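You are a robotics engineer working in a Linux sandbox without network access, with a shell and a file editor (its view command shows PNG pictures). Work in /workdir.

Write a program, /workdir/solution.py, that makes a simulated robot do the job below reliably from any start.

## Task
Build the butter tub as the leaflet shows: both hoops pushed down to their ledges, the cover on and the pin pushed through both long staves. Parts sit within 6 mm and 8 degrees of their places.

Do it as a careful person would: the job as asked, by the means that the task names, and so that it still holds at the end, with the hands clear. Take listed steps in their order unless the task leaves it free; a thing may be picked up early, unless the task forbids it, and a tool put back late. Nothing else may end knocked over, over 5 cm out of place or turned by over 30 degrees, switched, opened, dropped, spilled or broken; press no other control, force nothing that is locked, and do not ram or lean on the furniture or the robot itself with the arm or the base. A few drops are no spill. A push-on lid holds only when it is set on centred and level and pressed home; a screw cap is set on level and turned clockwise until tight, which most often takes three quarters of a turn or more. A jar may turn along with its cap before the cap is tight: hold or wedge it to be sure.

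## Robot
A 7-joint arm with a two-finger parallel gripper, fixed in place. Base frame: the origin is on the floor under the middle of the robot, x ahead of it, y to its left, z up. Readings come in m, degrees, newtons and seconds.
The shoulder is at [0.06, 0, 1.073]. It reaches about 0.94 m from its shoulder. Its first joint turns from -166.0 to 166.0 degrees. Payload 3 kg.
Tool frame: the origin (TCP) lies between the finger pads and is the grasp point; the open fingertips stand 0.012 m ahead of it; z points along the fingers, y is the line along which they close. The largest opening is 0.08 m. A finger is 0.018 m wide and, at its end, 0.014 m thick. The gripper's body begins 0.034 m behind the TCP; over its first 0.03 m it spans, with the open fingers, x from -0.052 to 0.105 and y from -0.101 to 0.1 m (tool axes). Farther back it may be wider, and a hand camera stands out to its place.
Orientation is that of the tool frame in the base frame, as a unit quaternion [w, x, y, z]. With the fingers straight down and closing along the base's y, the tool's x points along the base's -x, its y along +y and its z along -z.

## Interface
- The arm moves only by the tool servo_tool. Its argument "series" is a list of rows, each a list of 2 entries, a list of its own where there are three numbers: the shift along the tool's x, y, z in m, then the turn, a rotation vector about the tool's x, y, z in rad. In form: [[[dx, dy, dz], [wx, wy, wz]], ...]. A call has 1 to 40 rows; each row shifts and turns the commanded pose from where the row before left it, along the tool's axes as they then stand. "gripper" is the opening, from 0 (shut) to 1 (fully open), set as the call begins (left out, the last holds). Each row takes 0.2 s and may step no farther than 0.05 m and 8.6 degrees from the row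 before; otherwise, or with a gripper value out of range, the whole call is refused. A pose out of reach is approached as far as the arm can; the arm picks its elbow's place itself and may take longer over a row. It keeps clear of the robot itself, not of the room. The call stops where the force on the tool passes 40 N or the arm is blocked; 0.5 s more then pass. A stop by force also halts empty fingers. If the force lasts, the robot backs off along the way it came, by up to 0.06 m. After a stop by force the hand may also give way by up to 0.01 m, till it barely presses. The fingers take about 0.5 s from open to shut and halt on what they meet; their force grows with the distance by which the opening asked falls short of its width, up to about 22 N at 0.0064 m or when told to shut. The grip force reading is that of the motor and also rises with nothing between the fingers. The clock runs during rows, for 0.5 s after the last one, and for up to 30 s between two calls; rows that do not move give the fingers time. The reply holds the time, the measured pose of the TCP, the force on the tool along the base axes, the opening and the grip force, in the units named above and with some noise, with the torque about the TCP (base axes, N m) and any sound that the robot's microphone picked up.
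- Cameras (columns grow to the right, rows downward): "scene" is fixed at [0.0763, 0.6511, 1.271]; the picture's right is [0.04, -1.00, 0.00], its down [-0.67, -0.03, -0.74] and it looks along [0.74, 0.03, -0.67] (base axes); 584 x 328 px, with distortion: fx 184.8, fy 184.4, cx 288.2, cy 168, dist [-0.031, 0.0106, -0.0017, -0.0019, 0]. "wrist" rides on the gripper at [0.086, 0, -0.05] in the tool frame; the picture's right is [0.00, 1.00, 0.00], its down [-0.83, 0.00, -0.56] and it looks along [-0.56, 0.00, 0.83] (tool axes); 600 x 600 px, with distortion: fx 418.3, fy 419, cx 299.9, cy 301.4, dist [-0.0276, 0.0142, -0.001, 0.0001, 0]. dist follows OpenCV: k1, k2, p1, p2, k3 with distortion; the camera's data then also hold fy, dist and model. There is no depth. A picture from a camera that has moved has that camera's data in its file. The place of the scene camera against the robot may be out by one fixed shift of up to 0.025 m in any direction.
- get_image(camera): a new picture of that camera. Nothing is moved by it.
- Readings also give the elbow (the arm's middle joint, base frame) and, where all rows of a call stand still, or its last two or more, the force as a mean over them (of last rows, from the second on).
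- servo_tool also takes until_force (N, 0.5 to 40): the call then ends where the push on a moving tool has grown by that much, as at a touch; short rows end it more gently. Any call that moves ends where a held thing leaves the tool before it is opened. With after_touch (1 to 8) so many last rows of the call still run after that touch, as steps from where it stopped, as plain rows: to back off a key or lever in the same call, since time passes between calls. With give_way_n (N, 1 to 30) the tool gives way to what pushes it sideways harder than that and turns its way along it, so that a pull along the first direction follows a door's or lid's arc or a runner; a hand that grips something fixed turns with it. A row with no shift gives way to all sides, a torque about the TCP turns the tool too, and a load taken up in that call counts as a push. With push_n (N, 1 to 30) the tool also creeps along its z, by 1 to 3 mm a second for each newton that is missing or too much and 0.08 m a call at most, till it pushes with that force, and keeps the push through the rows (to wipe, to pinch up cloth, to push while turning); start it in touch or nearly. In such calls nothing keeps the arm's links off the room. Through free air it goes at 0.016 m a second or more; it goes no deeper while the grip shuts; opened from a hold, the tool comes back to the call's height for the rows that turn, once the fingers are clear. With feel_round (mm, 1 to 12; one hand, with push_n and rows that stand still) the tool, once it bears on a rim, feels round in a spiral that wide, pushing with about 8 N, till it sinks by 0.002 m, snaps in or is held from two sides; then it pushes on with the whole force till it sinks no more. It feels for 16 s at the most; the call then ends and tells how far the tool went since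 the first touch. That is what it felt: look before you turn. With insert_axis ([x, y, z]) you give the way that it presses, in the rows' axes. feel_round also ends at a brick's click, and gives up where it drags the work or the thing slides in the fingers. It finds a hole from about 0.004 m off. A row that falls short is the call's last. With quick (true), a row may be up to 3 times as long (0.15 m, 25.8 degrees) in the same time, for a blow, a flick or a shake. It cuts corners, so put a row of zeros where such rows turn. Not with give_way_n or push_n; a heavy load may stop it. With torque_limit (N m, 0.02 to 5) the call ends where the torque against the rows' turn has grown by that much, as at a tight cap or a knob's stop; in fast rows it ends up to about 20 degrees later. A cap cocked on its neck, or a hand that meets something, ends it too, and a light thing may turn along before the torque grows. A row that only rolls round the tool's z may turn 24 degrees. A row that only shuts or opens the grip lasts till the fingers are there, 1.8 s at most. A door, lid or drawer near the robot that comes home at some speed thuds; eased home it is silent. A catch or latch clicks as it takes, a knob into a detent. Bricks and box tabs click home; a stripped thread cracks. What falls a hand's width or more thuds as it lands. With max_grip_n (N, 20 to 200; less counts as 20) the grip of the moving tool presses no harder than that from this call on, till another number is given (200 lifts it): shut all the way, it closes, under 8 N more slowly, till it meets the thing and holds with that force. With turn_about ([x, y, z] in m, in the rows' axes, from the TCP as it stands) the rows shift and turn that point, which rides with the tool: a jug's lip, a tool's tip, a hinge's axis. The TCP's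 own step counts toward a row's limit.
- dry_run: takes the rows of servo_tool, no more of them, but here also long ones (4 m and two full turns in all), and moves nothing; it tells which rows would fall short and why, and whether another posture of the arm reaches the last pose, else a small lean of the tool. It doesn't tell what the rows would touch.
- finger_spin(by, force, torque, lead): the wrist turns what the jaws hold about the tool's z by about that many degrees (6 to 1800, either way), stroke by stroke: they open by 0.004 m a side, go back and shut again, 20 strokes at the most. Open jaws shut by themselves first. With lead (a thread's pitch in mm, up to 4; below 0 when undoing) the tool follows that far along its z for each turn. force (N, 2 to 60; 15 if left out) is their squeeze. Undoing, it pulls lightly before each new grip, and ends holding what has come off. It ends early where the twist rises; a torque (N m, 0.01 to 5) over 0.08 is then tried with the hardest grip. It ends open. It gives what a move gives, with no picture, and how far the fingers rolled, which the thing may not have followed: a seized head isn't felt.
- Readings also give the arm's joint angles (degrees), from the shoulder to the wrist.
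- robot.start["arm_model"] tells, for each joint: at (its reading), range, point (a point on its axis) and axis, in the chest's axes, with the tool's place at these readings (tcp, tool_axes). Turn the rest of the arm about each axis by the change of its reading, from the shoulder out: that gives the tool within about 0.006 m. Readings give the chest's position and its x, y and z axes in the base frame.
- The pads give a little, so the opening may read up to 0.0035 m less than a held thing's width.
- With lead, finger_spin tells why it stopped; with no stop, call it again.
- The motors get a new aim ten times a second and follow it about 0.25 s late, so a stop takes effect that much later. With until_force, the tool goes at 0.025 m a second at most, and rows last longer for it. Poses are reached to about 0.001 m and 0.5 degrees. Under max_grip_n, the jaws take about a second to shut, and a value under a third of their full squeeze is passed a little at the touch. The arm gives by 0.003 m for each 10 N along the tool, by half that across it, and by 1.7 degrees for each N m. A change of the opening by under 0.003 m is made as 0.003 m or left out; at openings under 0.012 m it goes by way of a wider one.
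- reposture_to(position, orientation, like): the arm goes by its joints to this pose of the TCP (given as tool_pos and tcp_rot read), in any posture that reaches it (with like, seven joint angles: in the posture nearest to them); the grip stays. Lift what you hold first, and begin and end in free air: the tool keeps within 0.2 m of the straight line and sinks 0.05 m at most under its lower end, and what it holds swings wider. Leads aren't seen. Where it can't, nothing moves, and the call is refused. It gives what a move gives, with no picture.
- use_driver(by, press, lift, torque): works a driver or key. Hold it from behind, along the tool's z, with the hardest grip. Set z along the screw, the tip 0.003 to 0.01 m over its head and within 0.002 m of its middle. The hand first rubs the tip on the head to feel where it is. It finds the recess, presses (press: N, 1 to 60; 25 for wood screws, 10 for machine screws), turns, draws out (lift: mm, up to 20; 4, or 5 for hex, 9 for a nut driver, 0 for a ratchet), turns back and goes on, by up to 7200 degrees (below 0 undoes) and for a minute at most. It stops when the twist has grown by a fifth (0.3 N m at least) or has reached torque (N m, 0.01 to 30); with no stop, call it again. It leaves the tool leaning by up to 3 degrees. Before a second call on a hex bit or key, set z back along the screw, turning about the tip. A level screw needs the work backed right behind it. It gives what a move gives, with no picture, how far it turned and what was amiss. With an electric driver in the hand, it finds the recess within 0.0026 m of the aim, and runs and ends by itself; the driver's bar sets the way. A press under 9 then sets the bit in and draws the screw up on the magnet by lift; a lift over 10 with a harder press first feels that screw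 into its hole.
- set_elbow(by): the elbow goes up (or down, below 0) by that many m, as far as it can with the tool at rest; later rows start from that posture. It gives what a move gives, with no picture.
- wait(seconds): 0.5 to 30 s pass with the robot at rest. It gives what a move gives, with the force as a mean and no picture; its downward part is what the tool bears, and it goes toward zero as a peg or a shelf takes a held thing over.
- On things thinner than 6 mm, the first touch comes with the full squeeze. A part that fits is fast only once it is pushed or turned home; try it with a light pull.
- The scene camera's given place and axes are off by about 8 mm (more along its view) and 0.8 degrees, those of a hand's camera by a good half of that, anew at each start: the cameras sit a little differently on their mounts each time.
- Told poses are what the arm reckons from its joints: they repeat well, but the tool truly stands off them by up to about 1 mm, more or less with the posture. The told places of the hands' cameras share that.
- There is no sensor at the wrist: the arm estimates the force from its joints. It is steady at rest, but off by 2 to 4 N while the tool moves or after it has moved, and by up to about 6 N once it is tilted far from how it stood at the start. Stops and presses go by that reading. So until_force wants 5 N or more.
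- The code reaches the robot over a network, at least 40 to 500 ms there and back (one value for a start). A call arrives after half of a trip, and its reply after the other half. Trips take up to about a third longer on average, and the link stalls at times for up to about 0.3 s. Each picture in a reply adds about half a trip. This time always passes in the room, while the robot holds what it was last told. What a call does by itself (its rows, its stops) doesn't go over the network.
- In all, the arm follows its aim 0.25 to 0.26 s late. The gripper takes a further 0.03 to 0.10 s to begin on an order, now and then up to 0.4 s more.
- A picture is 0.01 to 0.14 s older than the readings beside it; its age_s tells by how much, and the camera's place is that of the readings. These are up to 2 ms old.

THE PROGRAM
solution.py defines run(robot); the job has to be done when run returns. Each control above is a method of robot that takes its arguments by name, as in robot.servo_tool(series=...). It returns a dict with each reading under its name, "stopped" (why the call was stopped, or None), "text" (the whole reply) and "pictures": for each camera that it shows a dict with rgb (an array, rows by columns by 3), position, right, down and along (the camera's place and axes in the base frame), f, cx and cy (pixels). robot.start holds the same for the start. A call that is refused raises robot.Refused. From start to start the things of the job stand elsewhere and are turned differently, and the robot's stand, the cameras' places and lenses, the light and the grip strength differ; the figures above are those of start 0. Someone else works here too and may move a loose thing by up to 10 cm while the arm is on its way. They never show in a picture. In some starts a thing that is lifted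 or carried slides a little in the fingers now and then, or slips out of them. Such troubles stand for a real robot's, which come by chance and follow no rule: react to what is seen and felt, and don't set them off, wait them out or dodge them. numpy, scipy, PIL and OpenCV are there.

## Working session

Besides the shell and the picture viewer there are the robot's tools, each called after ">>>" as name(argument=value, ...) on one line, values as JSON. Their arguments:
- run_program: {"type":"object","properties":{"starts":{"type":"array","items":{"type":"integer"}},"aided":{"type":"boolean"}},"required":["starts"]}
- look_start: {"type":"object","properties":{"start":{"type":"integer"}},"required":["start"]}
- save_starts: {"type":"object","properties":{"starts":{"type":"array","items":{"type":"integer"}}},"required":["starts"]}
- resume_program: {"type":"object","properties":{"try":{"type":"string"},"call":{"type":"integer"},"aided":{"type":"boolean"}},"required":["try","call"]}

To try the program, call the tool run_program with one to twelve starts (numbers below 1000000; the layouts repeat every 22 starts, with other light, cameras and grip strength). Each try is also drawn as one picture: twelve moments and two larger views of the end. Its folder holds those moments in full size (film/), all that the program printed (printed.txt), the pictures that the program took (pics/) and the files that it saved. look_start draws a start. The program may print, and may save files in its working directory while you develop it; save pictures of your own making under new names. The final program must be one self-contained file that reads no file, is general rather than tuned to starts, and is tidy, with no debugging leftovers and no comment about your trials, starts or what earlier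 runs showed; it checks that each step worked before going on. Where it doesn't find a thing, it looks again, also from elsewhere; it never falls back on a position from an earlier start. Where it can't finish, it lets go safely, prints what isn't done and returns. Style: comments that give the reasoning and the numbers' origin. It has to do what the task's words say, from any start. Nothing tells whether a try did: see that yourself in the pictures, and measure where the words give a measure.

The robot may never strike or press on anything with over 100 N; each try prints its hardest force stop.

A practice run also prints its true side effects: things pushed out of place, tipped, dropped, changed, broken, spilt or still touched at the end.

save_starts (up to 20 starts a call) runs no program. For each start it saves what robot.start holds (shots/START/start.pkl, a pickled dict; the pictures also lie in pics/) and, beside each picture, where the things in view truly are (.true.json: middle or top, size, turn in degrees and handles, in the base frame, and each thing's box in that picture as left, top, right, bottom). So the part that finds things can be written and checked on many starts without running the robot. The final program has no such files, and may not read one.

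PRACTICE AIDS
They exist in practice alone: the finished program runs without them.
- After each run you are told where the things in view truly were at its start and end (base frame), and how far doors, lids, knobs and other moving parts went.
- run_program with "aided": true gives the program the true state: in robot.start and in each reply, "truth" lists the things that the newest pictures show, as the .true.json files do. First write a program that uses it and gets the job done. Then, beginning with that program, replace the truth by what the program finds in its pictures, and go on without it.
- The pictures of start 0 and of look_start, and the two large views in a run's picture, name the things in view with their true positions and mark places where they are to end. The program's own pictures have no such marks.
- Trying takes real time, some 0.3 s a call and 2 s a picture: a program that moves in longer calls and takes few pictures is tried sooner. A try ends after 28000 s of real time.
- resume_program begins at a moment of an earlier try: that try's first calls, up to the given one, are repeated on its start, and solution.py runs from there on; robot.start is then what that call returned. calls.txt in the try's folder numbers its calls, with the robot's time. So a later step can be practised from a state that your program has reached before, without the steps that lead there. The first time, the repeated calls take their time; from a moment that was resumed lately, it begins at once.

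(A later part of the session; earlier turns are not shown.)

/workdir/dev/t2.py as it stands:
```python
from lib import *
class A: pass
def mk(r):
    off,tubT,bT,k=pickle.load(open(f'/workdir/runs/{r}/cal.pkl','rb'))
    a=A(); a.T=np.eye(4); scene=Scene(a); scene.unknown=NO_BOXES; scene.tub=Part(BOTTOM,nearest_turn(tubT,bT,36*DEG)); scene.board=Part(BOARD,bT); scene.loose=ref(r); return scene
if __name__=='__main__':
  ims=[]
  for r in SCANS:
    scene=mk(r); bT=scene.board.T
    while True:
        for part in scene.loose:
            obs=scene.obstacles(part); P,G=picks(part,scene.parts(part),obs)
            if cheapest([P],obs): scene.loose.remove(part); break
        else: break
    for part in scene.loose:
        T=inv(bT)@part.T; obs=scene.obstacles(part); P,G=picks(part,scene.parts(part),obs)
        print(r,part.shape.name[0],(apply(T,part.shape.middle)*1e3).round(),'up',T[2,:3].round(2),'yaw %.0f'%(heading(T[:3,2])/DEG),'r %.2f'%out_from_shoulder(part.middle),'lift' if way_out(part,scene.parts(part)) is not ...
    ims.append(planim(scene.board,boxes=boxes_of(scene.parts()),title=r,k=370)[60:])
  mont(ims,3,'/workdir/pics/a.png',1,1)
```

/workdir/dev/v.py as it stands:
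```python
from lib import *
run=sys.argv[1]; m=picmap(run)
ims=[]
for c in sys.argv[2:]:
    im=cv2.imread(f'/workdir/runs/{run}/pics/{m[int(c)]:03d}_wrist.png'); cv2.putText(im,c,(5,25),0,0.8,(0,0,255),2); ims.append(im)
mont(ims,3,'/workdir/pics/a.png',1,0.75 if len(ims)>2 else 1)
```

```bash
cd /workdir/dev; cat src/40_vision.py
```

```text
# ------------------------------------------------------------------ pictures, and fitting outlines to them

# Brightness and two colour differences from red, green and blue: wood on wood may differ in colour alone.
COLOUR_MIX = np.float32([[0.3, 0.55, 0.15], [1, -1, 0], [0, -1, 1]])


class Calibration:
    """How far the hand camera truly sits from its told place, in its own axes, and the joints from their readings."""

    def __init__(self):
        self.mount, self.joints = np.eye(4), np.zeros(7)

    def arm_error(self, q):
        """The motion from the tool's told pose to its true one."""
        return tool_pose(q + self.joints) @ inv(tool_pose(q))


class View:
    """A picture with its lens distortion taken out, and the camera's pose.

    Some thirty are kept at a time, so their images are stored as small integers, in 64ths and in 40ths.
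    """

    def __init__(self, picture, calibration, q, opening=None):
        rgb = np.asarray(picture["rgb"])
        self.size = np.array(rgb.shape[1::-1])
        self.f = np.array([picture["f"], picture.get("fy", picture["f"])])
        self.centre = np.array([picture["cx"], picture["cy"]])
        K = np.array([[self.f[0], 0, self.centre[0]], [0, self.f[1], self.centre[1]], [0, 0, 1]])
        rgb = cv2.undistort(rgb, K, np.array(picture.get("dist", np.zeros(5)), float))
        frame = np.column_stack([picture[k] for k in ("right", "down", "along")])
        self.told = pose(Rotation.from_matrix(frame).as_matrix(), picture["position"])
        self.calibration, self.q = calibration, q
        self.mount = self.true = None
        self.free = np.zeros(rgb.shape[:2], np.uint8)
        self.free[5:-5, 5:-5] = 1
        if opening is not None:
            self.uncovered(self.free, placed(self.T @ inv(CAMERA @ calibration.mount), grown(fingers(opening), 3 * MM)))
        self.colour = np.int16(np.round(64 * cv2.transform(cv2.GaussianBlur(np.float32(rgb), (0, 0), 0.7), COLOUR_MIX)))
        # The gradient that noise and wood grain give; most of a picture has no edge.
        self.grain = float(np.median(self.gradient()[0][::5, ::5])) + 0.15

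    @property
    def brightness(self):
        return self.colour[..., 0] / np.float32(64)

    def gradient(self):
        """The colour gradient's size, and its direction as the cosine and sine of the doubled angle."""
        gx, gy = (cv2.Sobel(self.colour, cv2.CV_32F, dx, 1 - dx, scale=1 / 8 / 64) for dx in (1, 0))
        xx, yy, xy = (cv2.GaussianBlur(dot(a, b), (0, 0), 0.6) for a, b in ((gx, gx), (gy, gy), (gx, gy)))
        size = np.hypot(xx - yy, 2 * xy) + 1e-6
        return np.sqrt(size), (xx - yy) / size, 2 * xy / size

    @cached_property
    def edges(self):
        """Thinned edges, smeared by a pixel, with their doubled angles: clutter sums to 0 along an outline.

        The last two layers tell where the picture is free, and where it is not plain.
        """
        size, c, s = self.gradient()
        across = np.dstack([np.sqrt(np.abs(1 + c) / 2), np.copysign(np.sqrt(np.abs(1 - c) / 2), s)])
        grid = np.dstack(np.meshgrid(*(np.arange(n, dtype=np.float32) for n in self.size)))
        ridge = (size >= self.sample(grid + across, size)) & (size > self.sample(grid - across, size))
        strength = ridge * np.clip(size / self.grain / 2.5 - 0.5, 0, 1) * self.free
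        smeared = cv2.GaussianBlur(np.dstack([strength * c, strength * s]), (0, 0), 1.1) * 2.5
        return np.int8(np.dstack([np.round(40 * smeared), self.free, size > 3.5 * self.grain]))

    def broad_edges(self, without=NO_BOXES):
        """The edges smeared more widely, for rough poses, less those that the given boxes cover."""
        free = self.uncovered(self.free.copy(), without)
        smeared = cv2.GaussianBlur(self.edges[..., :2] * np.float32(free[..., None]), (0, 0), 1.6) * 1.55
        return np.int8(np.dstack([np.round(smeared).clip(-127, 127), free, self.edges[..., 3]]))

    @cached_property
    def dullness(self):
        """High where the picture is dark and grey. A shadow darkens the wood but leaves its hue."""
        rgb = cv2.transform(cv2.GaussianBlur(np.float32(self.colour), (0, 0), 0.7), np.linalg.inv(COLOUR_MIX) / 64)
        red, _, blue = cv2.split(np.log(rgb + 4))
        return np.int16(np.round(64 * (blue - 2 * red)))

    @cached_property
    def segments(self):
        """The straight edges of 14 pixels or more, as pairs of pixels."""
        grey = np.clip(self.brightness * 1.6 / self.grain, 0, None)
        grey = np.where(grey < 170, grey, 170 + 85 * np.tanh((grey - 170) / 120)).astype(np.uint8)
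        found = cv2.createLineSegmentDetector(cv2.LSD_REFINE_STD, 1.0).detect(grey)[0]
        ends = np.zeros((0, 2, 2)) if found is None else found.reshape(-1, 2, 2).astype(float)
        return ends[(norm(ends[:, 1] - ends[:, 0], axis=1) > 14) & (self.lookup(self.free, ends.mean(1)) > 0)]

    def evidence(self, points, along, field=None):
        """About 1 where the picture has an edge through the point in that direction, and whether it shows it."""
        lens = np.array([[self.f[0], 0, self.centre[0]], [0, self.f[1], self.centre[1]], [0, 0, 1]])
        M = (lens @ self.T[:3, :3].T).astype(np.float32)
        size = points.shape[:-1]
        x, y, w = M @ points.reshape(-1, 3).T.astype(np.float32, copy=False) - np.float32(M @ self.eye)[:, None]
        dx, dy, dw = M @ np.broadcast_to(along, points.shape).reshape(-1, 3).T.astype(np.float32, copy=False)
        w = 1 / np.maximum(w, 1e-3)
        x, y = x * w, y * w
        dx, dy = dx - x * dw, dy - y * dw
        cell = (np.clip(y + 0.5, 0, self.size[1] - 1.0, dtype=np.float32).astype(np.int32) * int(self.size[0])
                + np.clip(x + 0.5, 0, self.size[0] - 1.0, dtype=np.float32).astype(np.int32))
        c, s, free = np.float32((self.edges if field is None else field).reshape(-1, 4).take(cell, 0).T[:3])
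        xx, yy = dx * dx, dy * dy
        return ((c * (yy - xx) - 2 * s * dx * dy) / (40 * (xx + yy) + 1e-5)).reshape(size), free.reshape(size)

    @property
    def T(self):
        """The camera's true pose; it is reckoned anew after each calibration."""
        if self.mount is not self.calibration.mount:
            self.mount = self.calibration.mount
            self.true = self.calibration.arm_error(self.q) @ self.told @ self.mount
        return self.true

    @property
    def eye(self):
        return self.T[:3, 3]

    def uncovered(self, mask, boxes):
        """Clear in the mask what these boxes cover."""
        for tips in corners(boxes):
            if self.local(tips)[:, 2].min() > 0.005:
                cv2.fillConvexPoly(mask, cv2.convexHull(self.pixels(tips).astype(np.int32)), 0)
        return mask

    def local(self, points):
        T = self.T
        return (points - T[:3, 3]) @ T[:3, :3]

    def pixels(self, points):
        X = self.local(points)
        return X[..., :2] / np.maximum(X[..., 2:], 1e-3) * self.f + self.centre

    def rays(self, pixels):
        flat = (pixels - self.centre) / self.f
        return np.concatenate([flat, np.ones_like(flat[..., :1])], -1) @ self.T[:3, :3].T

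    def lookup(self, image, pixels):
        """The image's values at the nearest pixels; beyond the picture, those at its border."""
        u = np.clip(pixels + 0.5, 0, self.size - 1).astype(int)
        return image[u[..., 1], u[..., 0]]

    def shows(self, points):
        return self.lookup(self.free, self.pixels(points)) > 0

    def sample(self, pixels, image):
        """Interpolated values on a grid of pixels (rows, columns, 2)."""
        values = cv2.remap(image, np.float32(pixels), None, cv2.INTER_LINEAR, borderMode=cv2.BORDER_REPLICATE)
        return values / np.float32(64) if image.dtype == np.int16 else values


def seen(part, view, cover=NO_BOXES):
    """The indices of the part's edge points that the view should show."""
    shape, eye = part.shape, apply(inv(part.T), view.eye)
    facing = dot(shape.normals, (eye - shape.points)[:, None]) > 0
    i = np.flatnonzero((facing[:, 0] != facing[:, 1]) | (facing[:, 0] & shape.crease))
    i = i[view.shows(apply(part.T, shape.points[i]))]
    i = i[~hidden(eye, shape.points[i], shape.core)]
    return i[~hidden(view.eye, apply(part.T, shape.points[i]), cover)]


def search(view, points, along, reach):
    """Look across each edge point for an edge within reach pixels.

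    Gives the normal, how far along it the edge lies, how clear it is (0 to 1) and the pixels per m of edge.
    """
    u = view.pixels(points)
    t = (view.pixels(points + 0.1 * MM * along) - u) / (0.1 * MM)
    scale = norm(t, axis=1) + 1e-9
    t = t / scale[:, None]
    n = t[:, ::-1] * [-1, 1]
    s = np.arange(-reach - 1, reach + 1.01, 0.5)
    line = (u[:, None] + s[:, None] * n[:, None]).astype(np.float32)
    profile = sum(view.sample(line + np.float32(k * t[:, None]), view.colour) for k in (-2, 0, 2))
    step = profile[:, 2:] - profile[:, :-2]
    step = np.sqrt(dot(step, step)) / (3 * view.grain)
    s, middle = s[2:-2], step[:, 1:-1]
    merit = ((middle > step[:, 2:]) & (middle >= step[:, :-2])) * np.log1p(middle ** 2 / 4) * np.exp(-1.4 * (s / reach) ** 2)
    rows, k = np.arange(len(u)), merit.argmax(1)
    before, peak, after = (step[rows, k + d] for d in range(3))
    offset = s[k] + 0.25 * (before - after) / np.minimum(before - 2 * peak + after, -1e-6)
    clear = np.clip(peak / 2.5 - 0.5, 0, 1) * (merit[rows, k] > 0)
    return n, np.where(clear > 0, offset, 0), clear, scale


def pull(view, points, n):
    """How many pixels each point's image moves along n for each m that the point moves, in the base frame."""
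    X = view.local(points)
    g = n * view.f / X[:, 2:]
    return np.c_[g, -dot(g, X[:, :2]) / X[:, 2]] @ view.T[:3, :3].T


def nudged(T, about, step):
    """A pose shifted by step[:3] and turned by step[3:] about a point."""
    R = from_rotvec(step[3:])
    return pose(R, about - R @ about + step[:3]) @ T


def robust_step(J, offset, weight, stiffness, spread):
    """Least squares for J step = offset, in which edges that miss by more than spread pixels count less."""
    step, H = np.zeros(J.shape[1]), np.diag(stiffness)
    for widen in (2, 1.4, 1, 1):
        w = weight / (1 + ((J @ step - offset) / (widen * spread)) ** 2) ** 2
        H = (J.T * w) @ J + np.diag(stiffness)
        step = np.linalg.solve(H, (J.T * w) @ offset)
    return step, H


# Weak springs that keep a fit from drifting where the pictures say nothing: 1 pixel for 2 mm or 2 degrees.
LOOSE = 1 / np.array([2 * MM] * 3 + [2 * DEG] * 3) ** 2
LEVEL = LOOSE * [1, 1, 1, 1e8, 1e8, 1]
STANDING = LOOSE * [1, 1, 1e8, 1, 1, 1]
SLIDING = LOOSE * [1, 1, 1e8, 1e8, 1e8, 1]


def matches(part, view, cover, reach):
    i = seen(part, view, cover)
    if not len(i):
        return None
    points = apply(part.T, part.shape.points[i])
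    n, offset, clear, scale = search(view, points, part.shape.along[i] @ part.T[:3, :3].T, reach)
    return i, points, n, offset, clear, scale * part.shape.length[i]


def near_boxes(part, views, boxes):
    """Those of the boxes that could stand between the part and one of the views."""
    if not len(boxes):
        return boxes
    way = np.concatenate([np.linspace(part.middle, view.eye, 8) for view in views])
    return boxes[point_gaps(way, boxes).min(0) < part.shape.size + 0.03]


def fit(part, views, cover=NO_BOXES, reaches=(5, 3, 2, 2), stiffness=LOOSE):
    """Move the part till its edges lie on those of the pictures."""
    for reach in reaches:
        rows, middle = [], part.middle
        for view in views:
            found = matches(part, view, cover, reach)
            if found:
                _, points, n, offset, clear, pixels = found
                g = pull(view, points, n)
                rows.append(np.c_[g, np.cross(points - middle, g), offset, clear * np.minimum(pixels / 6, 1.5)])
        if rows:
            rows = np.concatenate(rows)
            step, _ = robust_step(rows[:, :6], rows[:, 6], rows[:, 7], stiffness, max(0.7, reach / 3))
            part.T = nudged(part.T, middle, step)
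    return part


def pin_scores(poses, views, cover):
    """How much duller than its surroundings the pin would be at these poses, from 0 to 1.

    Both sides of the shaft, both sides of the head and the ends are scored apart, so that no mere line passes.
    """
    heights = np.r_[np.linspace(14, 136, 8), 150, 158, 166]
    radii = np.where(heights < 145, 5, 9.9)
    # Pairs of points within and without the outline, as height and distance from the axis.
    pairs = np.array([[(z, side * (r - 2.2)), (z, side * (r + 3.5))] for side in (-1, 1) for z, r in zip(heights, radii)]
                     + [[(4, 0), (-5, 0)], [(168, 0), (179, 0)], [(149, 8), (138, 9.5)], [(149, -8), (138, -9.5)]]) * MM
    regions = np.repeat(np.eye(5), (8, 3, 8, 3, 4), 0)
    along = poses[:, None, None, :3, 2]
    spine = poses[:, None, None, :3, 3] + pairs[..., :1] * along
    found = total = 0
    for view in views:
        points = spine + pairs[..., 1:] * unit(np.cross(along, view.eye - spine))
        tones = view.sample(view.pixels(points).reshape(len(poses), -1, 2), view.dullness)
        shown = view.shows(points).all(2) & ~hidden(view.eye, points[:, :, 0].reshape(-1, 3), cover).reshape(len(poses), -1)
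        found, total = found + np.tanh((tones[:, ::2] - tones[:, 1::2]) / 0.5) * shown, total + shown + 0.1
    shares = found @ regions / (total @ regions)
    return 0.5 * shares.mean(1) + 0.5 * shares.min(1)


def rate(part, views, cover=NO_BOXES):
    """Set the part's score, the share of its visible edges that the pictures bear out, and its gain.

    Shown is the length of those edges. The gain is the length of edge found less half the length missed, in pixels. It serves to
    compare rival poses, so edges that run together in a picture count once.
    """
    found = total = 0.0
    for view in views:
        match = matches(part, view, cover, 2)
        if match:
            _, points, n, offset, clear, pixels = match
            u = view.pixels(points).astype(np.float32)
            n, half = n.astype(np.float32), pixels.astype(np.float32) / 2
            t = n[:, ::-1] * np.float32([-1, 1])
            across, along = (np.abs(d @ u.T - dot(d, u)[:, None]) for d in (n, t))
            overlap = np.clip(half + half[:, None] - along, 0, 2 * np.minimum(half, half[:, None]))
            crowd = (overlap * np.clip(2 - across / 1.2, 0, 1) * (np.abs(n @ n.T) > 0.9)).sum(1)
            weight = pixels * pixels / np.maximum(crowd, 1e-6)
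            found += (weight * clear * np.exp(-0.5 * (offset / 0.6) ** 2)).sum()
            total += weight.sum()
    if part.shape is PIN:       # its own shadow may blur its edges, so its tone counts too
        found = max(found, 0.6 * (found + total * pin_scores(part.T[None], views, cover)[0]))
    part.score, part.gain, part.shown = found / (total + 30), found - 0.5 * (total - found), total
    return part


def likeliest_fit(fits, before):
    """Of two fits that are about as good, the one nearer to the part's pose before is the likelier."""
    def merit(part):
        moved = norm(part.middle - apply(before, part.shape.middle))
        return part.gain - 0.02 * part.shown * min(moved / (2 * MM), 2)

    return max(fits, key=merit, default=None)


def calibrate(calibration, parts, sightings):
    """Fit the errors of the camera's mount and of the joints along with the poses of level parts seen from many sides.

    A sighting is the part's index, a view, and the part as fitted to that view alone.
    """
    marks = []
    for k, view, own in sightings:
        found = matches(own, view, NO_BOXES, 2)
        if found:
            i, points, n, offset, clear, _ = found
            marks.append((k, view, i, n, dot(view.pixels(points), n) + offset, clear))
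    # The mount is off by about 4 mm and 0.5 degrees, a joint by 0.1: that weighs as a quarter pixel at a dozen points.
    scale = 0.25 / np.repeat([4 * MM, 0.5 * DEG, 0.1 * DEG], (3, 3, 7))
    stiffness = np.r_[np.tile(LEVEL, len(parts)), LOOSE, np.full(7, LOOSE[-1])] / 100
    for spread in (20, 5, 1.5, 0.7):
        errors = np.r_[calibration.mount[:3, 3], to_rotvec(calibration.mount[:3, :3]), calibration.joints]
        rows = [np.c_[np.zeros((13, 6 * len(parts))), np.diag(scale), -scale * errors, np.full(13, 12)]]
        for k, view, i, n, mark, clear in marks:
            points = apply(parts[k].T, parts[k].shape.points[i])
            g = pull(view, points, n)
            own, (spin, pivots) = g @ view.T[:3, :3], joint_axes(view.q)
            by_parts = np.zeros((len(g), 6 * len(parts)))
            by_parts[:, 6 * k:6 * k + 6] = np.c_[g, np.cross(points - parts[k].middle, g)]
            by_arm = -np.c_[own, np.cross(view.local(points), own), dot(np.cross(spin, points[:, None] - pivots), g[:, None])]
            rows.append(np.c_[by_parts, by_arm, mark - dot(view.pixels(points), n), clear])
        rows = np.concatenate(rows)
        step, _ = robust_step(rows[:, :-2], rows[:, -2], rows[:, -1], stiffness, spread)
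        for k, part in enumerate(parts):
            part.T = nudged(part.T, part.middle, step[6 * k:6 * k + 6])
        calibration.mount = calibration.mount @ pose(from_rotvec(step[-10:-7]), step[-13:-10])
        calibration.joints = calibration.joints + step[-7:]
```

```bash
cd /workdir/dev; python v.py 048_start277 1240 1243 1256
```

```text
(no output)
```

View /workdir/pics/a.png

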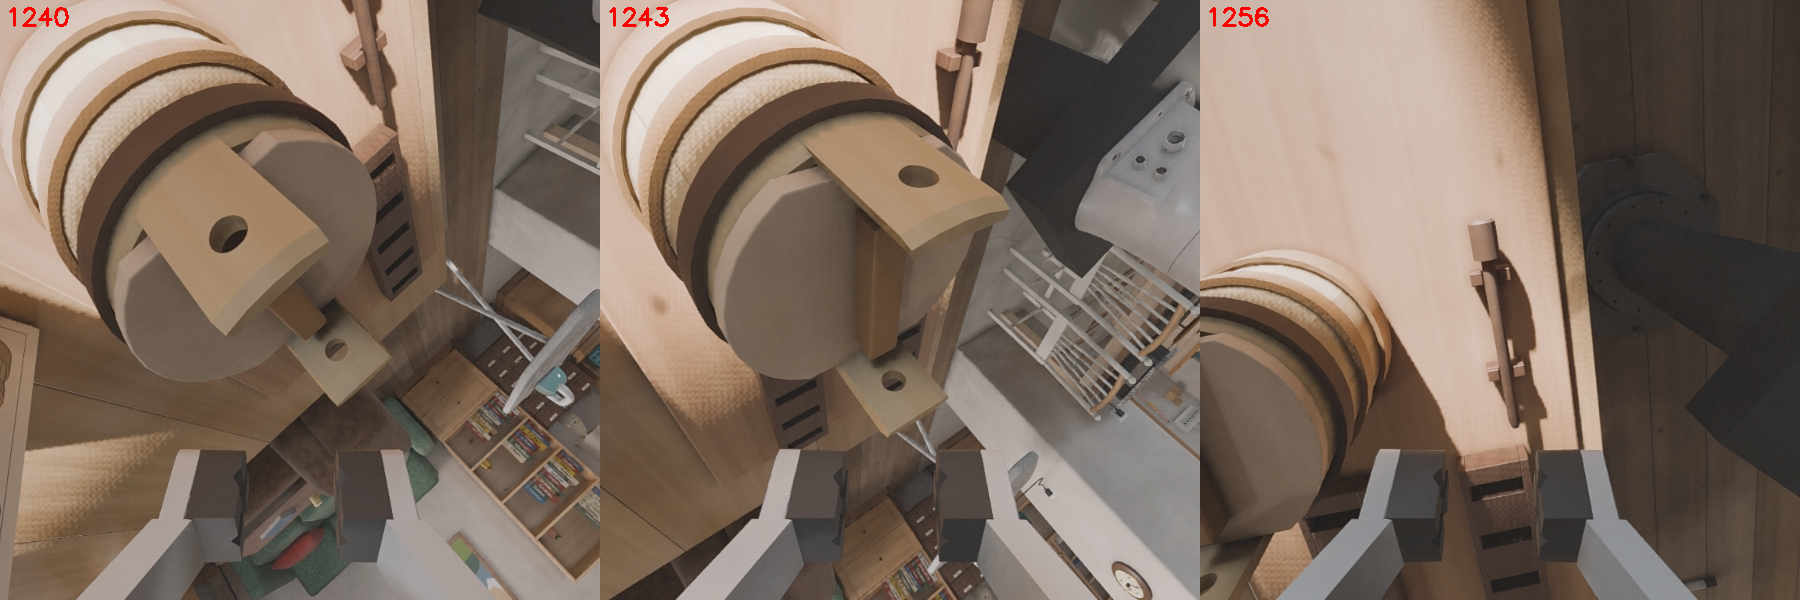

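```bash
cd /workdir/dev; sed -n 1,393p src/50_finding.py; grep -n "def pin_shape" -A12 src/20_parts.py; cat reg.py
```

```text
# ------------------------------------------------------------------ finding the parts


def level_grid(middle, half, cell, z):
    ticks = np.arange(-half, half, cell)
    x, y = np.meshgrid(ticks + middle[0], ticks + middle[1])
    return np.dstack([x, y, np.full_like(x, z)]).astype(np.float32)


def peaks(image, count, apart_cells=9):
    """The highest local maxima as (row, column) pairs."""
    rows, columns = np.nonzero(image >= cv2.dilate(image, np.ones((apart_cells, apart_cells))))
    order = np.argsort(-image[rows, columns])[:count]
    return list(zip(rows[order], columns[order]))


def spot_tub(view):
    """The best match in one picture of the bottom's pale floor within its dark groove, at any distance."""
    ticks = np.arange(-18, 19) * 4.0
    r, a = np.hypot(ticks, ticks[:, None]), np.arctan2(ticks[:, None], ticks)
    sector = np.floor(a / (np.pi / 3)) % 6
    light = np.log(view.brightness + 5)
    found = []
    for depth in 0.2 * 1.06 ** np.arange(23):
        ahead = view.eye + depth * view.T[:3, 2] / max(-view.T[2, 2], 0.5)
        grid = level_grid(ahead, 1.1 * depth, 4 * MM, view.eye[2] - depth)
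        flat = view.sample(view.pixels(grid), light)
        steps = []
        for k in range(6):
            floor, groove = (sector == k) & (r < 50) & (r > 30), (sector == k) & (r > 57) & (r < 65)
            steps.append(cv2.filter2D(flat, -1, floor / floor.sum() - groove / groove.sum()))
        # The weakest sector is left out: a stave may hide it.
        contrast = np.sort(steps, 0)[1:4].mean(0) * view.shows(grid)
        found += [(contrast[cell], grid[cell]) for cell in peaks(contrast, 2)]
    found.sort(key=lambda f: -f[0])
    floors = [rate(fit(Part(FLOOR, pose(rot(2, yaw), place - 26 * MM * UP)), [view], reaches=(10, 8, 5, 3, 2),
                       stiffness=LEVEL / 25), [view]) for _, place in found[:5] for yaw in (0, 12 * DEG, 24 * DEG)]
    best = max(floors, key=lambda floor: floor.gain)
    tub = fit(Part(BOTTOM, best.T), [view], reaches=(2, 2), stiffness=LEVEL / 25)
    tub.score = best.score
    return tub


def nearest_turn(T, like, period):
    """A symmetric part's pose, turned about its z by whole periods to lie nearest to another."""
    angle = heading(T[:3, :3].T @ like[:3, 0])
    return T @ pose(rot(2, np.round(angle / period) * period))


def lay(shape, top, views, middle, half, heights, yaws, count, without=NO_BOXES, cell=2.5 * MM):
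    """Likely poses of a level part: its edges at the height top are correlated with the pictures' edges."""
    on_top = (np.abs(shape.points[:, 2] - top) < MM) & (np.abs(shape.along[:, 2]) < 0.1)
    found = []
    for z in heights:
        grid = level_grid(middle, half, cell, z + top)
        field = np.zeros((2,) + grid.shape[:2], np.float32)
        looks = np.ones(grid.shape[:2], np.float32)
        for view in views:
            edges = view.broad_edges(without)
            for k in range(4):
                value, shown = view.evidence(grid, level_dir(k * np.pi / 4), edges)
                field[k % 2] += value if k < 2 else -value
            looks += shown
        field /= looks
        for yaw in yaws:
            xy = np.round(shape.points[on_top] @ rot(2, yaw).T / cell).astype(int)[:, :2]
            reach = np.abs(xy).max()
            angle = 2 * (heading(shape.along[on_top]) + yaw)
            match = 0
            for plane, wave in zip(field, (np.cos(angle), np.sin(angle))):
                kernel = np.zeros((2 * reach + 1,) * 2, np.float32)
                np.add.at(kernel, (xy[:, 1] + reach, xy[:, 0] + reach), wave)
                match = match + cv2.filter2D(plane, -1, kernel, borderType=cv2.BORDER_CONSTANT)
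            found += [(match[c], pose(rot(2, yaw), grid[c] - top * UP)) for c in peaks(match, count)]
    found.sort(key=lambda f: -f[0])
    parts = []
    for _, T in found:
        near = [p for p in parts if apart(T, p.T)[0] < 0.04]
        if len(parts) < count and len(near) < 3 and not any(close_to(T, p.T, 0.012, 20 * DEG) for p in near):
            parts.append(Part(shape, T))
    return parts


def showing(views, point, most=10):
    """The views that have the point in the picture, the nearest first."""
    return sorted((v for v in views if v.shows(point)), key=lambda v: norm(v.eye - point))[:most]


def space_lines(views, floor, ceiling):
    """Straight edges in space (n, 2, 3): segments paired across two views and borne out by the others."""
    f = np.linspace(0.08, 0.92, 7)[:, None]
    rays = [view.rays(view.segments) for view in views]
    planes = [unit(np.cross(r[:, 0], r[:, 1])) for r in rays]
    lines, merits = [np.zeros((0, 2, 3))], [np.zeros(0)]
    for a, view in enumerate(views):
        others = sorted((b for b, v in enumerate(views) if norm(v.eye - view.eye) > 0.03),
                        key=lambda b: norm(views[b].eye - view.eye))[:7]
        source, ends = [np.zeros(0, int)], [np.zeros((0, 2, 3))]
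        for b in others[:5]:
            slant = rays[a] @ planes[b].T
            depth = planes[b] @ (views[b].eye - view.eye) / np.where(np.abs(slant) < 1e-9, 1e-9, slant)
            z = view.eye[2] + depth * rays[a][..., 2:]
            i, j = np.nonzero(((z > floor) & (z < ceiling) & (depth > 0.08)).all(1)
                              & (np.abs(planes[a] @ planes[b].T) < np.cos(7 * DEG)))
            P = view.eye + depth[i, :, j, None] * rays[a][i]
            start, way = views[b].segments[j, 0], views[b].segments[j, 1] - views[b].segments[j, 0]
            s = dot(views[b].pixels(P) - start[:, None], way[:, None]) / dot(way, way)[:, None]
            shared = np.minimum(s[:, 1], 1) - np.maximum(s[:, 0], 0)
            keep = shared > 0.4 * np.maximum(1, s[:, 1] - s[:, 0])
            source.append(i[keep])
            ends.append(P[keep])
        source, ends = np.concatenate(source), np.concatenate(ends)
        way = ends[:, 1:] - ends[:, :1]
        points = ends[:, :1] + f * way
        found = np.zeros(len(ends))
        looks = np.zeros(len(ends))
        for b in others:
            value, shown = views[b].evidence(points, way)
            found += np.clip(value, 0, 1).mean(1) ** 2
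            looks += shown.mean(1)
        # One of the views is the pair's own, so it proves nothing.
        merit = (found - 0.8) / np.maximum(looks - 1, min(2, len(views) - 2))
        order = np.argsort(-merit)
        best = order[np.unique(source[order], return_index=True)[1]]
        best = best[merit[best] > 0.3]
        lines.append(ends[best])
        merits.append(merit[best])
    return merged(np.concatenate(lines), np.concatenate(merits))


def merged(lines, merits):
    """Drop lines that lie along a better one; gives the rest, and how many stand behind each."""
    length = norm(lines[:, 1] - lines[:, 0], axis=1)
    left, kept, votes = np.ones(len(lines), bool), [], []
    for k in np.argsort(-merits * np.sqrt(length)):
        if left[k]:
            offset = lines - lines[k].mean(0)
            s = offset @ unit(lines[k, 1] - lines[k, 0])
            same = left & ((dot(offset, offset) - s * s < (2.5 * MM) ** 2) & (np.abs(s) < length[k] / 2 + 0.012)).all(1)
            left &= ~same
            kept.append(k)
            votes.append(same.sum())
    return lines[kept], np.array(votes, int)


def rough_scores(shape, poses, fields):
    """A quick score for many poses: the mean evidence at a few of the edge points that face the cameras."""
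    i = shape.sparse
    normals, offsets = shape.normals[i], dot(shape.normals[i], shape.points[i, None])
    out = []
    for T in np.array_split(poses.astype(np.float32), len(poses) // 1500 + 1):
        turn = np.swapaxes(T[:, :3, :3], 1, 2)
        points, along = np.float32(shape.points[i]) @ turn + T[:, None, :3, 3], np.float32(shape.along[i]) @ turn
        found = total = 0
        for view, field in fields:
            eye = dot(turn, (view.eye - T[:, :3, 3])[:, None])
            facing = (eye @ normals[:, 0].T > offsets[:, 0]) | (eye @ normals[:, 1].T > offsets[:, 1])
            value, shown = view.evidence(points, along, field)
            found += np.minimum(value, 1) * facing
            total += facing * (0.25 + 0.75 * shown)
        # A guess that merely runs along one strong line must not pass for a part: its weakest region counts double.
        shares = found @ shape.regions / (total @ shape.regions + 1)
        out.append(0.6 * shares.mean(1) + 0.4 * shares.min(1))
    return np.concatenate(out)


def poses_along(shape, line, floor):
    """Poses that lay one of the shape's straight edges along a line in space, in all turns about it."""
    length = norm(line[1] - line[0])
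    along = unit(line[1] - line[0])
    frame = pose(axes(along, UP if abs(along[2]) < 0.9 else (1, 0, 0)), line.mean(0))
    poses = [np.zeros((0, 4, 4))]
    for start, end, turns in shape.anchors:
        spare = norm(end - start) - length
        if -8 * MM < spare < max(1.2 * length, 0.015):
            rolls = frame @ pose(rot(2, np.arange(turns) * 2 * np.pi / turns))
            for sign in (1, -1):
                for slide in (0,) if spare < 7 * MM else (-spare / 2, spare / 2):
                    own = pose(axes(sign * (end - start), (1, 0.01, 0)), (start + end) / 2 + slide * unit(end - start))
                    poses.append(rolls @ inv(own))
    poses = np.concatenate(poses)
    low = apply(poses, shape.points[shape.sparse])[..., 2].min(1) - floor
    return poses[(low > -7 * MM) & (low < 0.05)]


def climb(shape, poses, merit, sizes=(2.5, 2.5, 1.5, 1.5, 1)):
    """Improve rough poses by small steps (sizes, in mm) along and about each of their own axes."""
    scores = merit(poses)
    for size in sizes:
        steps = np.concatenate([np.eye(6), -np.eye(6)]) * size * MM * [1, 1, 1, 18, 18, 50]
        moves = np.array([nudged(np.eye(4), shape.middle, step) for step in steps])
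        trial = merit((poses[:, None] @ moves).reshape(-1, 4, 4)).reshape(-1, 12)
        # Try all the helpful steps at once as well.
        ahead, back = trial[:, :6], trial[:, 6:]
        helps = np.sign(ahead - back) * (np.maximum(ahead, back) > scores[:, None])
        R = from_rotvec(helps @ steps[:6, 3:])
        joint = poses @ pose(R, shape.middle - R @ shape.middle + helps @ steps[:6, :3])
        options = np.concatenate([poses[:, None] @ moves, joint[:, None], poses[:, None]], 1)
        trial = np.c_[trial, merit(joint), scores]
        poses, scores = options[np.arange(len(poses)), trial.argmax(1)], trial.max(1)
    return poses, scores


def upright_edges(fields, grid, count=25):
    """Places on a level grid above which the pictures show an upright edge.

    A standing stave is seen end on from above, so its sides seldom give long segments.
    """
    found = looks = 0
    for height in np.linspace(0.03, 0.12, 6):
        for view, field in fields.items():
            value, shown = view.evidence(grid + np.float32(height * UP), UP, field)
            found, looks = found + np.minimum(value, 1), looks + shown
    return [grid[cell] for cell in peaks(np.float32(found / (looks + 12)), count, 7)]


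def poses_standing(shape, foot, heights):
    """Poses of a stave that stands with one of its sides at this place."""
    turns = pose(rot(2, np.arange(36) * 10 * DEG))
    return np.concatenate([pose(p=(*foot[:2], z)) @ turns @ pose(p=(-4 * MM, side * 0.019, 0))
                           for z in heights for side in (-1, 1)])


def rough_guesses(shape, seeds, fields):
    """Parts with rough scores, from the best few poses of each seed (an array of poses)."""
    groups = {}
    for poses in filter(len, seeds):
        near = showing(fields, apply(poses, shape.middle[None])[:, 0].mean(0), 7)
        if len(near) > 1:
            scores = rough_scores(shape, poses, [(view, fields[view]) for view in near[:5]])
            groups.setdefault(frozenset(near), []).append(poses[np.argsort(-scores)[:4]])
    guesses = []
    for near, poses in groups.items():
        merit = partial(rough_scores, shape, fields=[(view, fields[view]) for view in near])
        guesses += [Part(shape, T, score) for T, score in zip(*climb(shape, np.concatenate(poses), merit))]
    return guesses


HALF_TURNS = (np.eye(3), rot(0, np.pi), rot(2, np.pi), rot(1, np.pi))


def turned_staves(shape, middle):
    """The four ways in which a stave may fill the same slab; middle is the pose of the slab's middle."""
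    return [Part(shape, middle @ pose(R) @ pose(p=(-4.5 * MM, 0, -shape.height / 2))) for R in HALF_TURNS]


def slab(stave):
    return stave.T @ pose(p=(4.5 * MM, 0, stave.shape.height / 2))


def best_turn(stave, views, cover):
    """Fit all four ways of lying. The best one comes back, with its lead over the next as a share."""
    rivals = [rate(fit(p, views, cover, (4, 3, 2, 2)), views, cover) for p in turned_staves(stave.shape, slab(stave))]
    rivals.sort(key=lambda p: -p.gain)
    rivals[0].lead = (rivals[0].gain - rivals[1].gain) / max(rivals[0].gain, 100)
    return rivals[0]


def clash(part, others, depth=2.5 * MM):
    """Whether the part would reach into one of the others."""
    fixed = solid(others)
    return len(fixed) > 0 and gaps(placed(part.T, part.shape.core), fixed).min() < -depth


def find_board(tub, views):
    """The board lies under the tub, square with one of the floor's ten flats, unless the tub was moved."""
    turns = np.arange(10) * 36 * DEG
    for guess in (lambda: [Part(BOARD, tub.T @ pose(rot(2, turn))) for turn in turns],
                  lambda: lay(BOARD, RACK_HEIGHT * MM, views, tub.middle, 0.5, [tub.T[2, 3]], np.arange(180) * 2 * DEG, 12)):
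        boards = [rate(fit(board, views, reaches=(5, 4, 3, 2, 2), stiffness=LEVEL), views) for board in guess()]
        board = max(boards, key=lambda b: b.gain)
        if board.score > 0.35:
            return board
    return None


def slid_poses(part, views, reach, turn, count=8):
    """Likely poses of a part that may have been slid and turned by up to so much."""
    shifts = level_grid((0, 0), reach, reach / 40, 0)
    fields = [(view, view.broad_edges(), seen(part, view)[::4]) for view in views]
    found = []
    for T in part.T @ pose(rot(2, np.unique(np.linspace(-turn, turn, 17)))):
        merit = sum(view.evidence(shifts[:, :, None] + np.float32(apply(T, part.shape.points[i])),
                                  part.shape.along[i] @ T[:3, :3].T, field)[0].sum(2) for view, field, i in fields)
        found += [(merit[cell], shifted(T, shifts[cell])) for cell in peaks(np.float32(merit), 2)]
    return [T for _, T in sorted(found, key=lambda f: -f[0])[:count]]


def unexplained(lines, parts, within=3 * MM):
    """Which lines do not run along or within one of the parts."""
    if not len(lines) or not parts:
        return np.ones(len(lines), bool)
    points = lines[:, :1] + np.linspace(0.1, 0.9, 5)[:, None] * (lines[:, 1:] - lines[:, :1])
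    return (point_gaps(points.reshape(-1, 3), boxes_of(parts)).min(1).reshape(-1, 5) > within).mean(1) > 0.3


def find_staves(lines, views, known, floor, grid, wanted):
    """Up to so many staves that the known parts leave unexplained; those found first may hide the later ones."""
    staves = []
    lines = lines[(norm(lines[:, 1] - lines[:, 0], axis=1) > 0.022) & (lines[..., 2].max(1) > floor + 3 * MM)]
    tried = []
    for attempt in range(4):
        lines = lines[unexplained(lines, known + staves, 2.5 * MM)]
        taken = grown(boxes_of(small(known + staves)), 1.5 * MM)
        fields = {view: view.broad_edges(taken) for view in views}
        feet = upright_edges(fields, grid) if attempt else []
        guesses = []
        for shape in (SHORT, LONG):
            seeds = [poses_along(shape, line, floor) for line in lines]
            seeds += [poses_standing(shape, foot, (floor, floor + BOARD_THICKNESS)) for foot in feet]
            guesses += rough_guesses(shape, seeds, fields)
        count, misses = len(staves), 0
        for guess in sorted(guesses, key=lambda g: -g.score):
            if guess.score < 0.15 or misses >= (25 if attempt else 3) or len(staves) >= wanted:
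                break
            if clash(guess, known + staves) or any(same_slab(guess, p, 6 * MM, 15 * DEG) for p in tried):
                continue
            start, stave = Part(guess.shape, guess.T), settle(guess, views, known + staves)
            if stave:
                staves.append(stave)
            else:
                misses += 1
                tried += [start] * (attempt > 0)
        if len(staves) >= wanted or (attempt and len(staves) == count):
            break
    return staves


def busy_share(stave, views, cover):
    """The share of the stave's broad faces on which the views show edges; a true stave's faces are plain."""
    y, z = np.meshgrid((-9, -3, 3, 9), [h for h in np.r_[14:46:6, 63:90:6, 106:146:6] if h * MM < stave.shape.height - 0.01])
    busy = []
    for view in views:
        facing = unit(apply(inv(stave.T), view.eye) - stave.shape.middle)[0]
        if abs(facing) > 0.55:
            x = (facing > 0) * np.where(z < 53, 14, np.where(z < 96, 11, 8))
            points = apply(stave.T, np.c_[x.ravel(), y.ravel(), z.ravel()] * MM)
            u = view.pixels(points[view.shows(points) & ~hidden(view.eye, points, cover)])
            busy += list(view.lookup(view.edges, u)[:, 3])
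    return np.mean(busy) if len(busy) >= 20 else 0.0


def find_leaflet(lines, board):
    """The leaflet's stand as a part with one box: its page is the sloping plane that holds the most line length."""
    floor = board.T[2, 3] - BOARD_THICKNESS
    lines = lines[(apply(inv(board.T), lines.mean(1))[:, 1] > 0.12) & (lines[..., 2].mean(1) > floor + 0.015)]
    length = norm(lines[:, 1] - lines[:, 0], axis=1)
    best, most = None, 0.5
    for yaw in np.arange(-40, 41, 1.0) * DEG:
        for slope in np.arange(14, 47, 2.0) * DEG:
            R = board.T[:3, :3] @ rot(2, yaw) @ rot(0, -slope)
            depth = lines @ R[:, 1]
            on = np.abs(depth[:, 0] - depth[:, 1]) < 4 * MM
            near = np.abs(depth[on, 0] - depth[on, :1]) < 3 * MM
            if on.any() and (near @ length[on]).max() > most:
                most = (near @ length[on]).max()
                best = R, lines[on][near[(near @ length[on]).argmax()]].reshape(-1, 3) @ R
    if best is None:
        return None
    R, on = best
    # An A3 page, 420 by 297 mm: what has not been seen of its width may lie on either side.
    left, right = on[:, 0].min() / MM, on[:, 0].max() / MM
    depth = np.median(on[:, 1])
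    foot = (floor - R[2, 1] * depth) / R[2, 2] / MM
    page = box((min(left, right - 420) - 8, max(right, left + 420) + 8), (depth / MM - 5, depth / MM + 150), (foot - 20, foot + 310))
    return Part(Shape("leaflet", [outline(rectangle((0, 10), (0, 10)), 0)], [page], [page]), pose(R))


def settle(guess, views, others):
    """The stave that a guess comes to, of whichever kind and way of lying fits best; None if the fit is poor."""
    near = showing(views, guess.middle, 7)
    if len(near) < 2:
        return None
    cover = near_boxes(guess, near, solid(others))
    if rate(fit(guess, near, cover, (4, 3, 2)), near, cover).score < 0.35:
        return None
    stave = best_turn(guess, near, cover)
    # The other kind shares one end with it.
    kind = LONG if stave.shape is SHORT else SHORT
    for end in (0, stave.shape.height - kind.height):
        other = rate(fit(Part(kind, stave.T @ pose(p=(0, 0, end))), near, cover, (3, 2)), near, cover)
        if other.gain > 0.6 * stave.gain:
            stave = max(stave, best_turn(other, near, cover), key=lambda p: p.gain)
    sure = stave.score > 0.48 and stave.lead > 0.1 and busy_share(stave, near, cover) < 2 * stave.score - 0.78
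    return stave if sure and not clash(stave, others, 1.5 * MM) else None


def same_slab(a, b, distance, angle):
    A, B = slab(a), slab(b)
    return (a.shape is b.shape and norm(A[:3, 3] - B[:3, 3]) < distance
            and np.abs(dot(A[:3, :3].T, B[:3, :3].T)).min() > np.cos(angle))


150:def pin_shape():
151-    """Origin: the tip. z runs to the head."""
152-    profile = ((3, 0), (5, 5), (5, 145), (9.9, 145.01), (9.9, 171.5))
153-    return Shape("pin", [loft([at_height(circle(r, 20), z) for r, z in profile])],
154-                 [box((-5, 5), (-5, 5), (0, 145)), box((-9.5, 9.5), (-9.5, 9.5), (145, 171.5))],
155-                 [box((-3.3, 3.3), (-3.3, 3.3), (1, 146)), box((-6.8, 6.8), (-6.8, 6.8), (145.5, 171))])
156-
157-
158-def bottom_shape(rim):
159-    """Origin: middle of the underside. x points at one of the ten flats of the floor."""
160-    floor = circle(53.1 / np.cos(np.pi / 10), 10, np.pi / 10)
161-    edges = [outline(floor, 26), outline(circle(74.5), 28), outline(circle(71.05), 28, inward=True)]
162-    return Shape("tub bottom", edges if rim else edges[:1],
from t2 import *
for r in (sys.argv[1:] or SCANS):
    sc=mk(r); sc.loose=[]; V,_,_=scan(r); t=time.time(); sc.search(V)
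    print(r,'%.0fs'%(time.time()-t),{k.name:sc.missing(k) for k in KIT if sc.missing(k)},len(sc.strays))
    compare([p for p in sc.loose if p.shape in STAVES],truth(r))
```

```bash
cd /workdir/dev; df -h /workdir | tail -1; nproc; free -g | head -2; for r in /workdir/runs/0[2-4]*; do n=$(ls $r/pics 2>/dev/null | wc -l); c=$(ls $r/cp_*.pkl 2>/dev/null | wc -l); f=$(grep -m1 -c '^\[.* SEARCH 2' $r/trace.txt 2>/dev/null); echo -n "$(basename $r):$n/$c/$f "; done; echo; grep -l "SEARCH 2[0-9] missing {[^}]*pin" /workdir/runs/*/trace.txt; head -c 600 /workdir/runs/048_start277/truth.txt; grep -o '{"name": "locking pin[^}]*}' /workdir/runs/048_start277/truth.txt | head -1
```

```text
/dev/vda        252G  9.9G   72G  13% /
2
               total        used        free      shared  buff/cache   available
Mem:               3           0           3           0           0           3
020_start0:392/17/ 021_start0:104/8/ 022_start0:212/8/ 023_start0:26/1/ 024_start0:138/10/ 025_start0:270/10/ 026_start0:114/4/ 027_start0:18/0/ 028_start0:36/1/ 029_start0:1178/32/ 029_start1:302/44/ 029_start2:706/62/ 029_start3:440/29/ 030_start1:0/0/ 031_start1:0/0/ 032_start1:4/0/ 033_start0:492/19/ 033_start1:666/42/ 033_start2:556/36/ 034_start0:358/24/1 034_start4:432/30/1 034_start5:598/39/1 034_start6:522/34/1 035_start0:624/34/1 035_start10:462/30/1 035_start11:442/26/1 035_start7:646/26/1 035_start8:524/32/1 035_start9:440/27/1 036_start7:192/10/ 037_start11:62/2/ 038_start12:642/38/1 038_start13:440/26/1 038_start14:498/36/1 038_start15:798/34/1 038_start16:304/14/1 038_start17:598/34/1 040_start15:600/39/1 040_start16:554/33/1 040_start18:774/35/1 040_start19:562/38/1 040_start20:408/25/1 040_start21:498/33/1 041_start0:528/32/1 041_start18:572/37/1 041_start201:500/32/1 041_start214:444/29/1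 041_start230:582/37/1 041_start7:520/29/1 042_start7:148/10/ 043_start227:612/39/1 043_start238:592/39/1 043_start245:420/26/1 043_start252:858/35/1 043_start257:540/38/1 043_start263:522/34/1 044_start252:186/10/ 045_start264:682/36/1 045_start265:530/35/1 045_start266:488/33/1 045_start267:450/30/1 045_start268:470/33/1 045_start269:556/36/1 045_start270:598/36/1 045_start271:734/43/1 046_start264:46/3/ 047_start264:60/4/ 048_start272:616/36/1 048_start273:472/28/1 048_start274:440/28/1 048_start275:470/27/1 048_start276:466/29/1 048_start277:686/38/1 048_start278:528/42/1 048_start279:832/32/1 
/workdir/runs/045_start269/trace.txt
/workdir/runs/048_start277/trace.txt
[2, [{"name": "long stave", "centre": [0.439, -0.161, 0.759], "size": [0.014, 0.042, 0.18], "yaw": -45.0, "tilt": 90, "foot_top_z": [0.752, 0.766]}, {"name": "short stave", "centre": [0.366, -0.287, 0.792], "size": [0.014, 0.042, 0.125], "yaw": -28.0, "tilt": 0, "foot_top_z": [0.73, 0.855]}, {"name": "short stave", "centre": [0.572, -0.311, 0.74], "size": [0.014, 0.042, 0.125], "yaw": 10.0, "tilt": 87, "foot_top_z": [0.728, 0.753]}, {"name": "short stave", "centre": [0.322, -0.418, 0.765], "size": [0.014, 0.042, 0.125], "yaw": 63.0, "tilt": 64, "foot_top_z": [0.727, 0.802]}, {"name": "short st{"name": "locking pin", "centre": [0.186, -0.365, 0.747], "size": [0.173, 0.019, 0.019], "yaw": -135.0, "tilt": 0, "foot_top_z": [0.737, 0.756]}
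```

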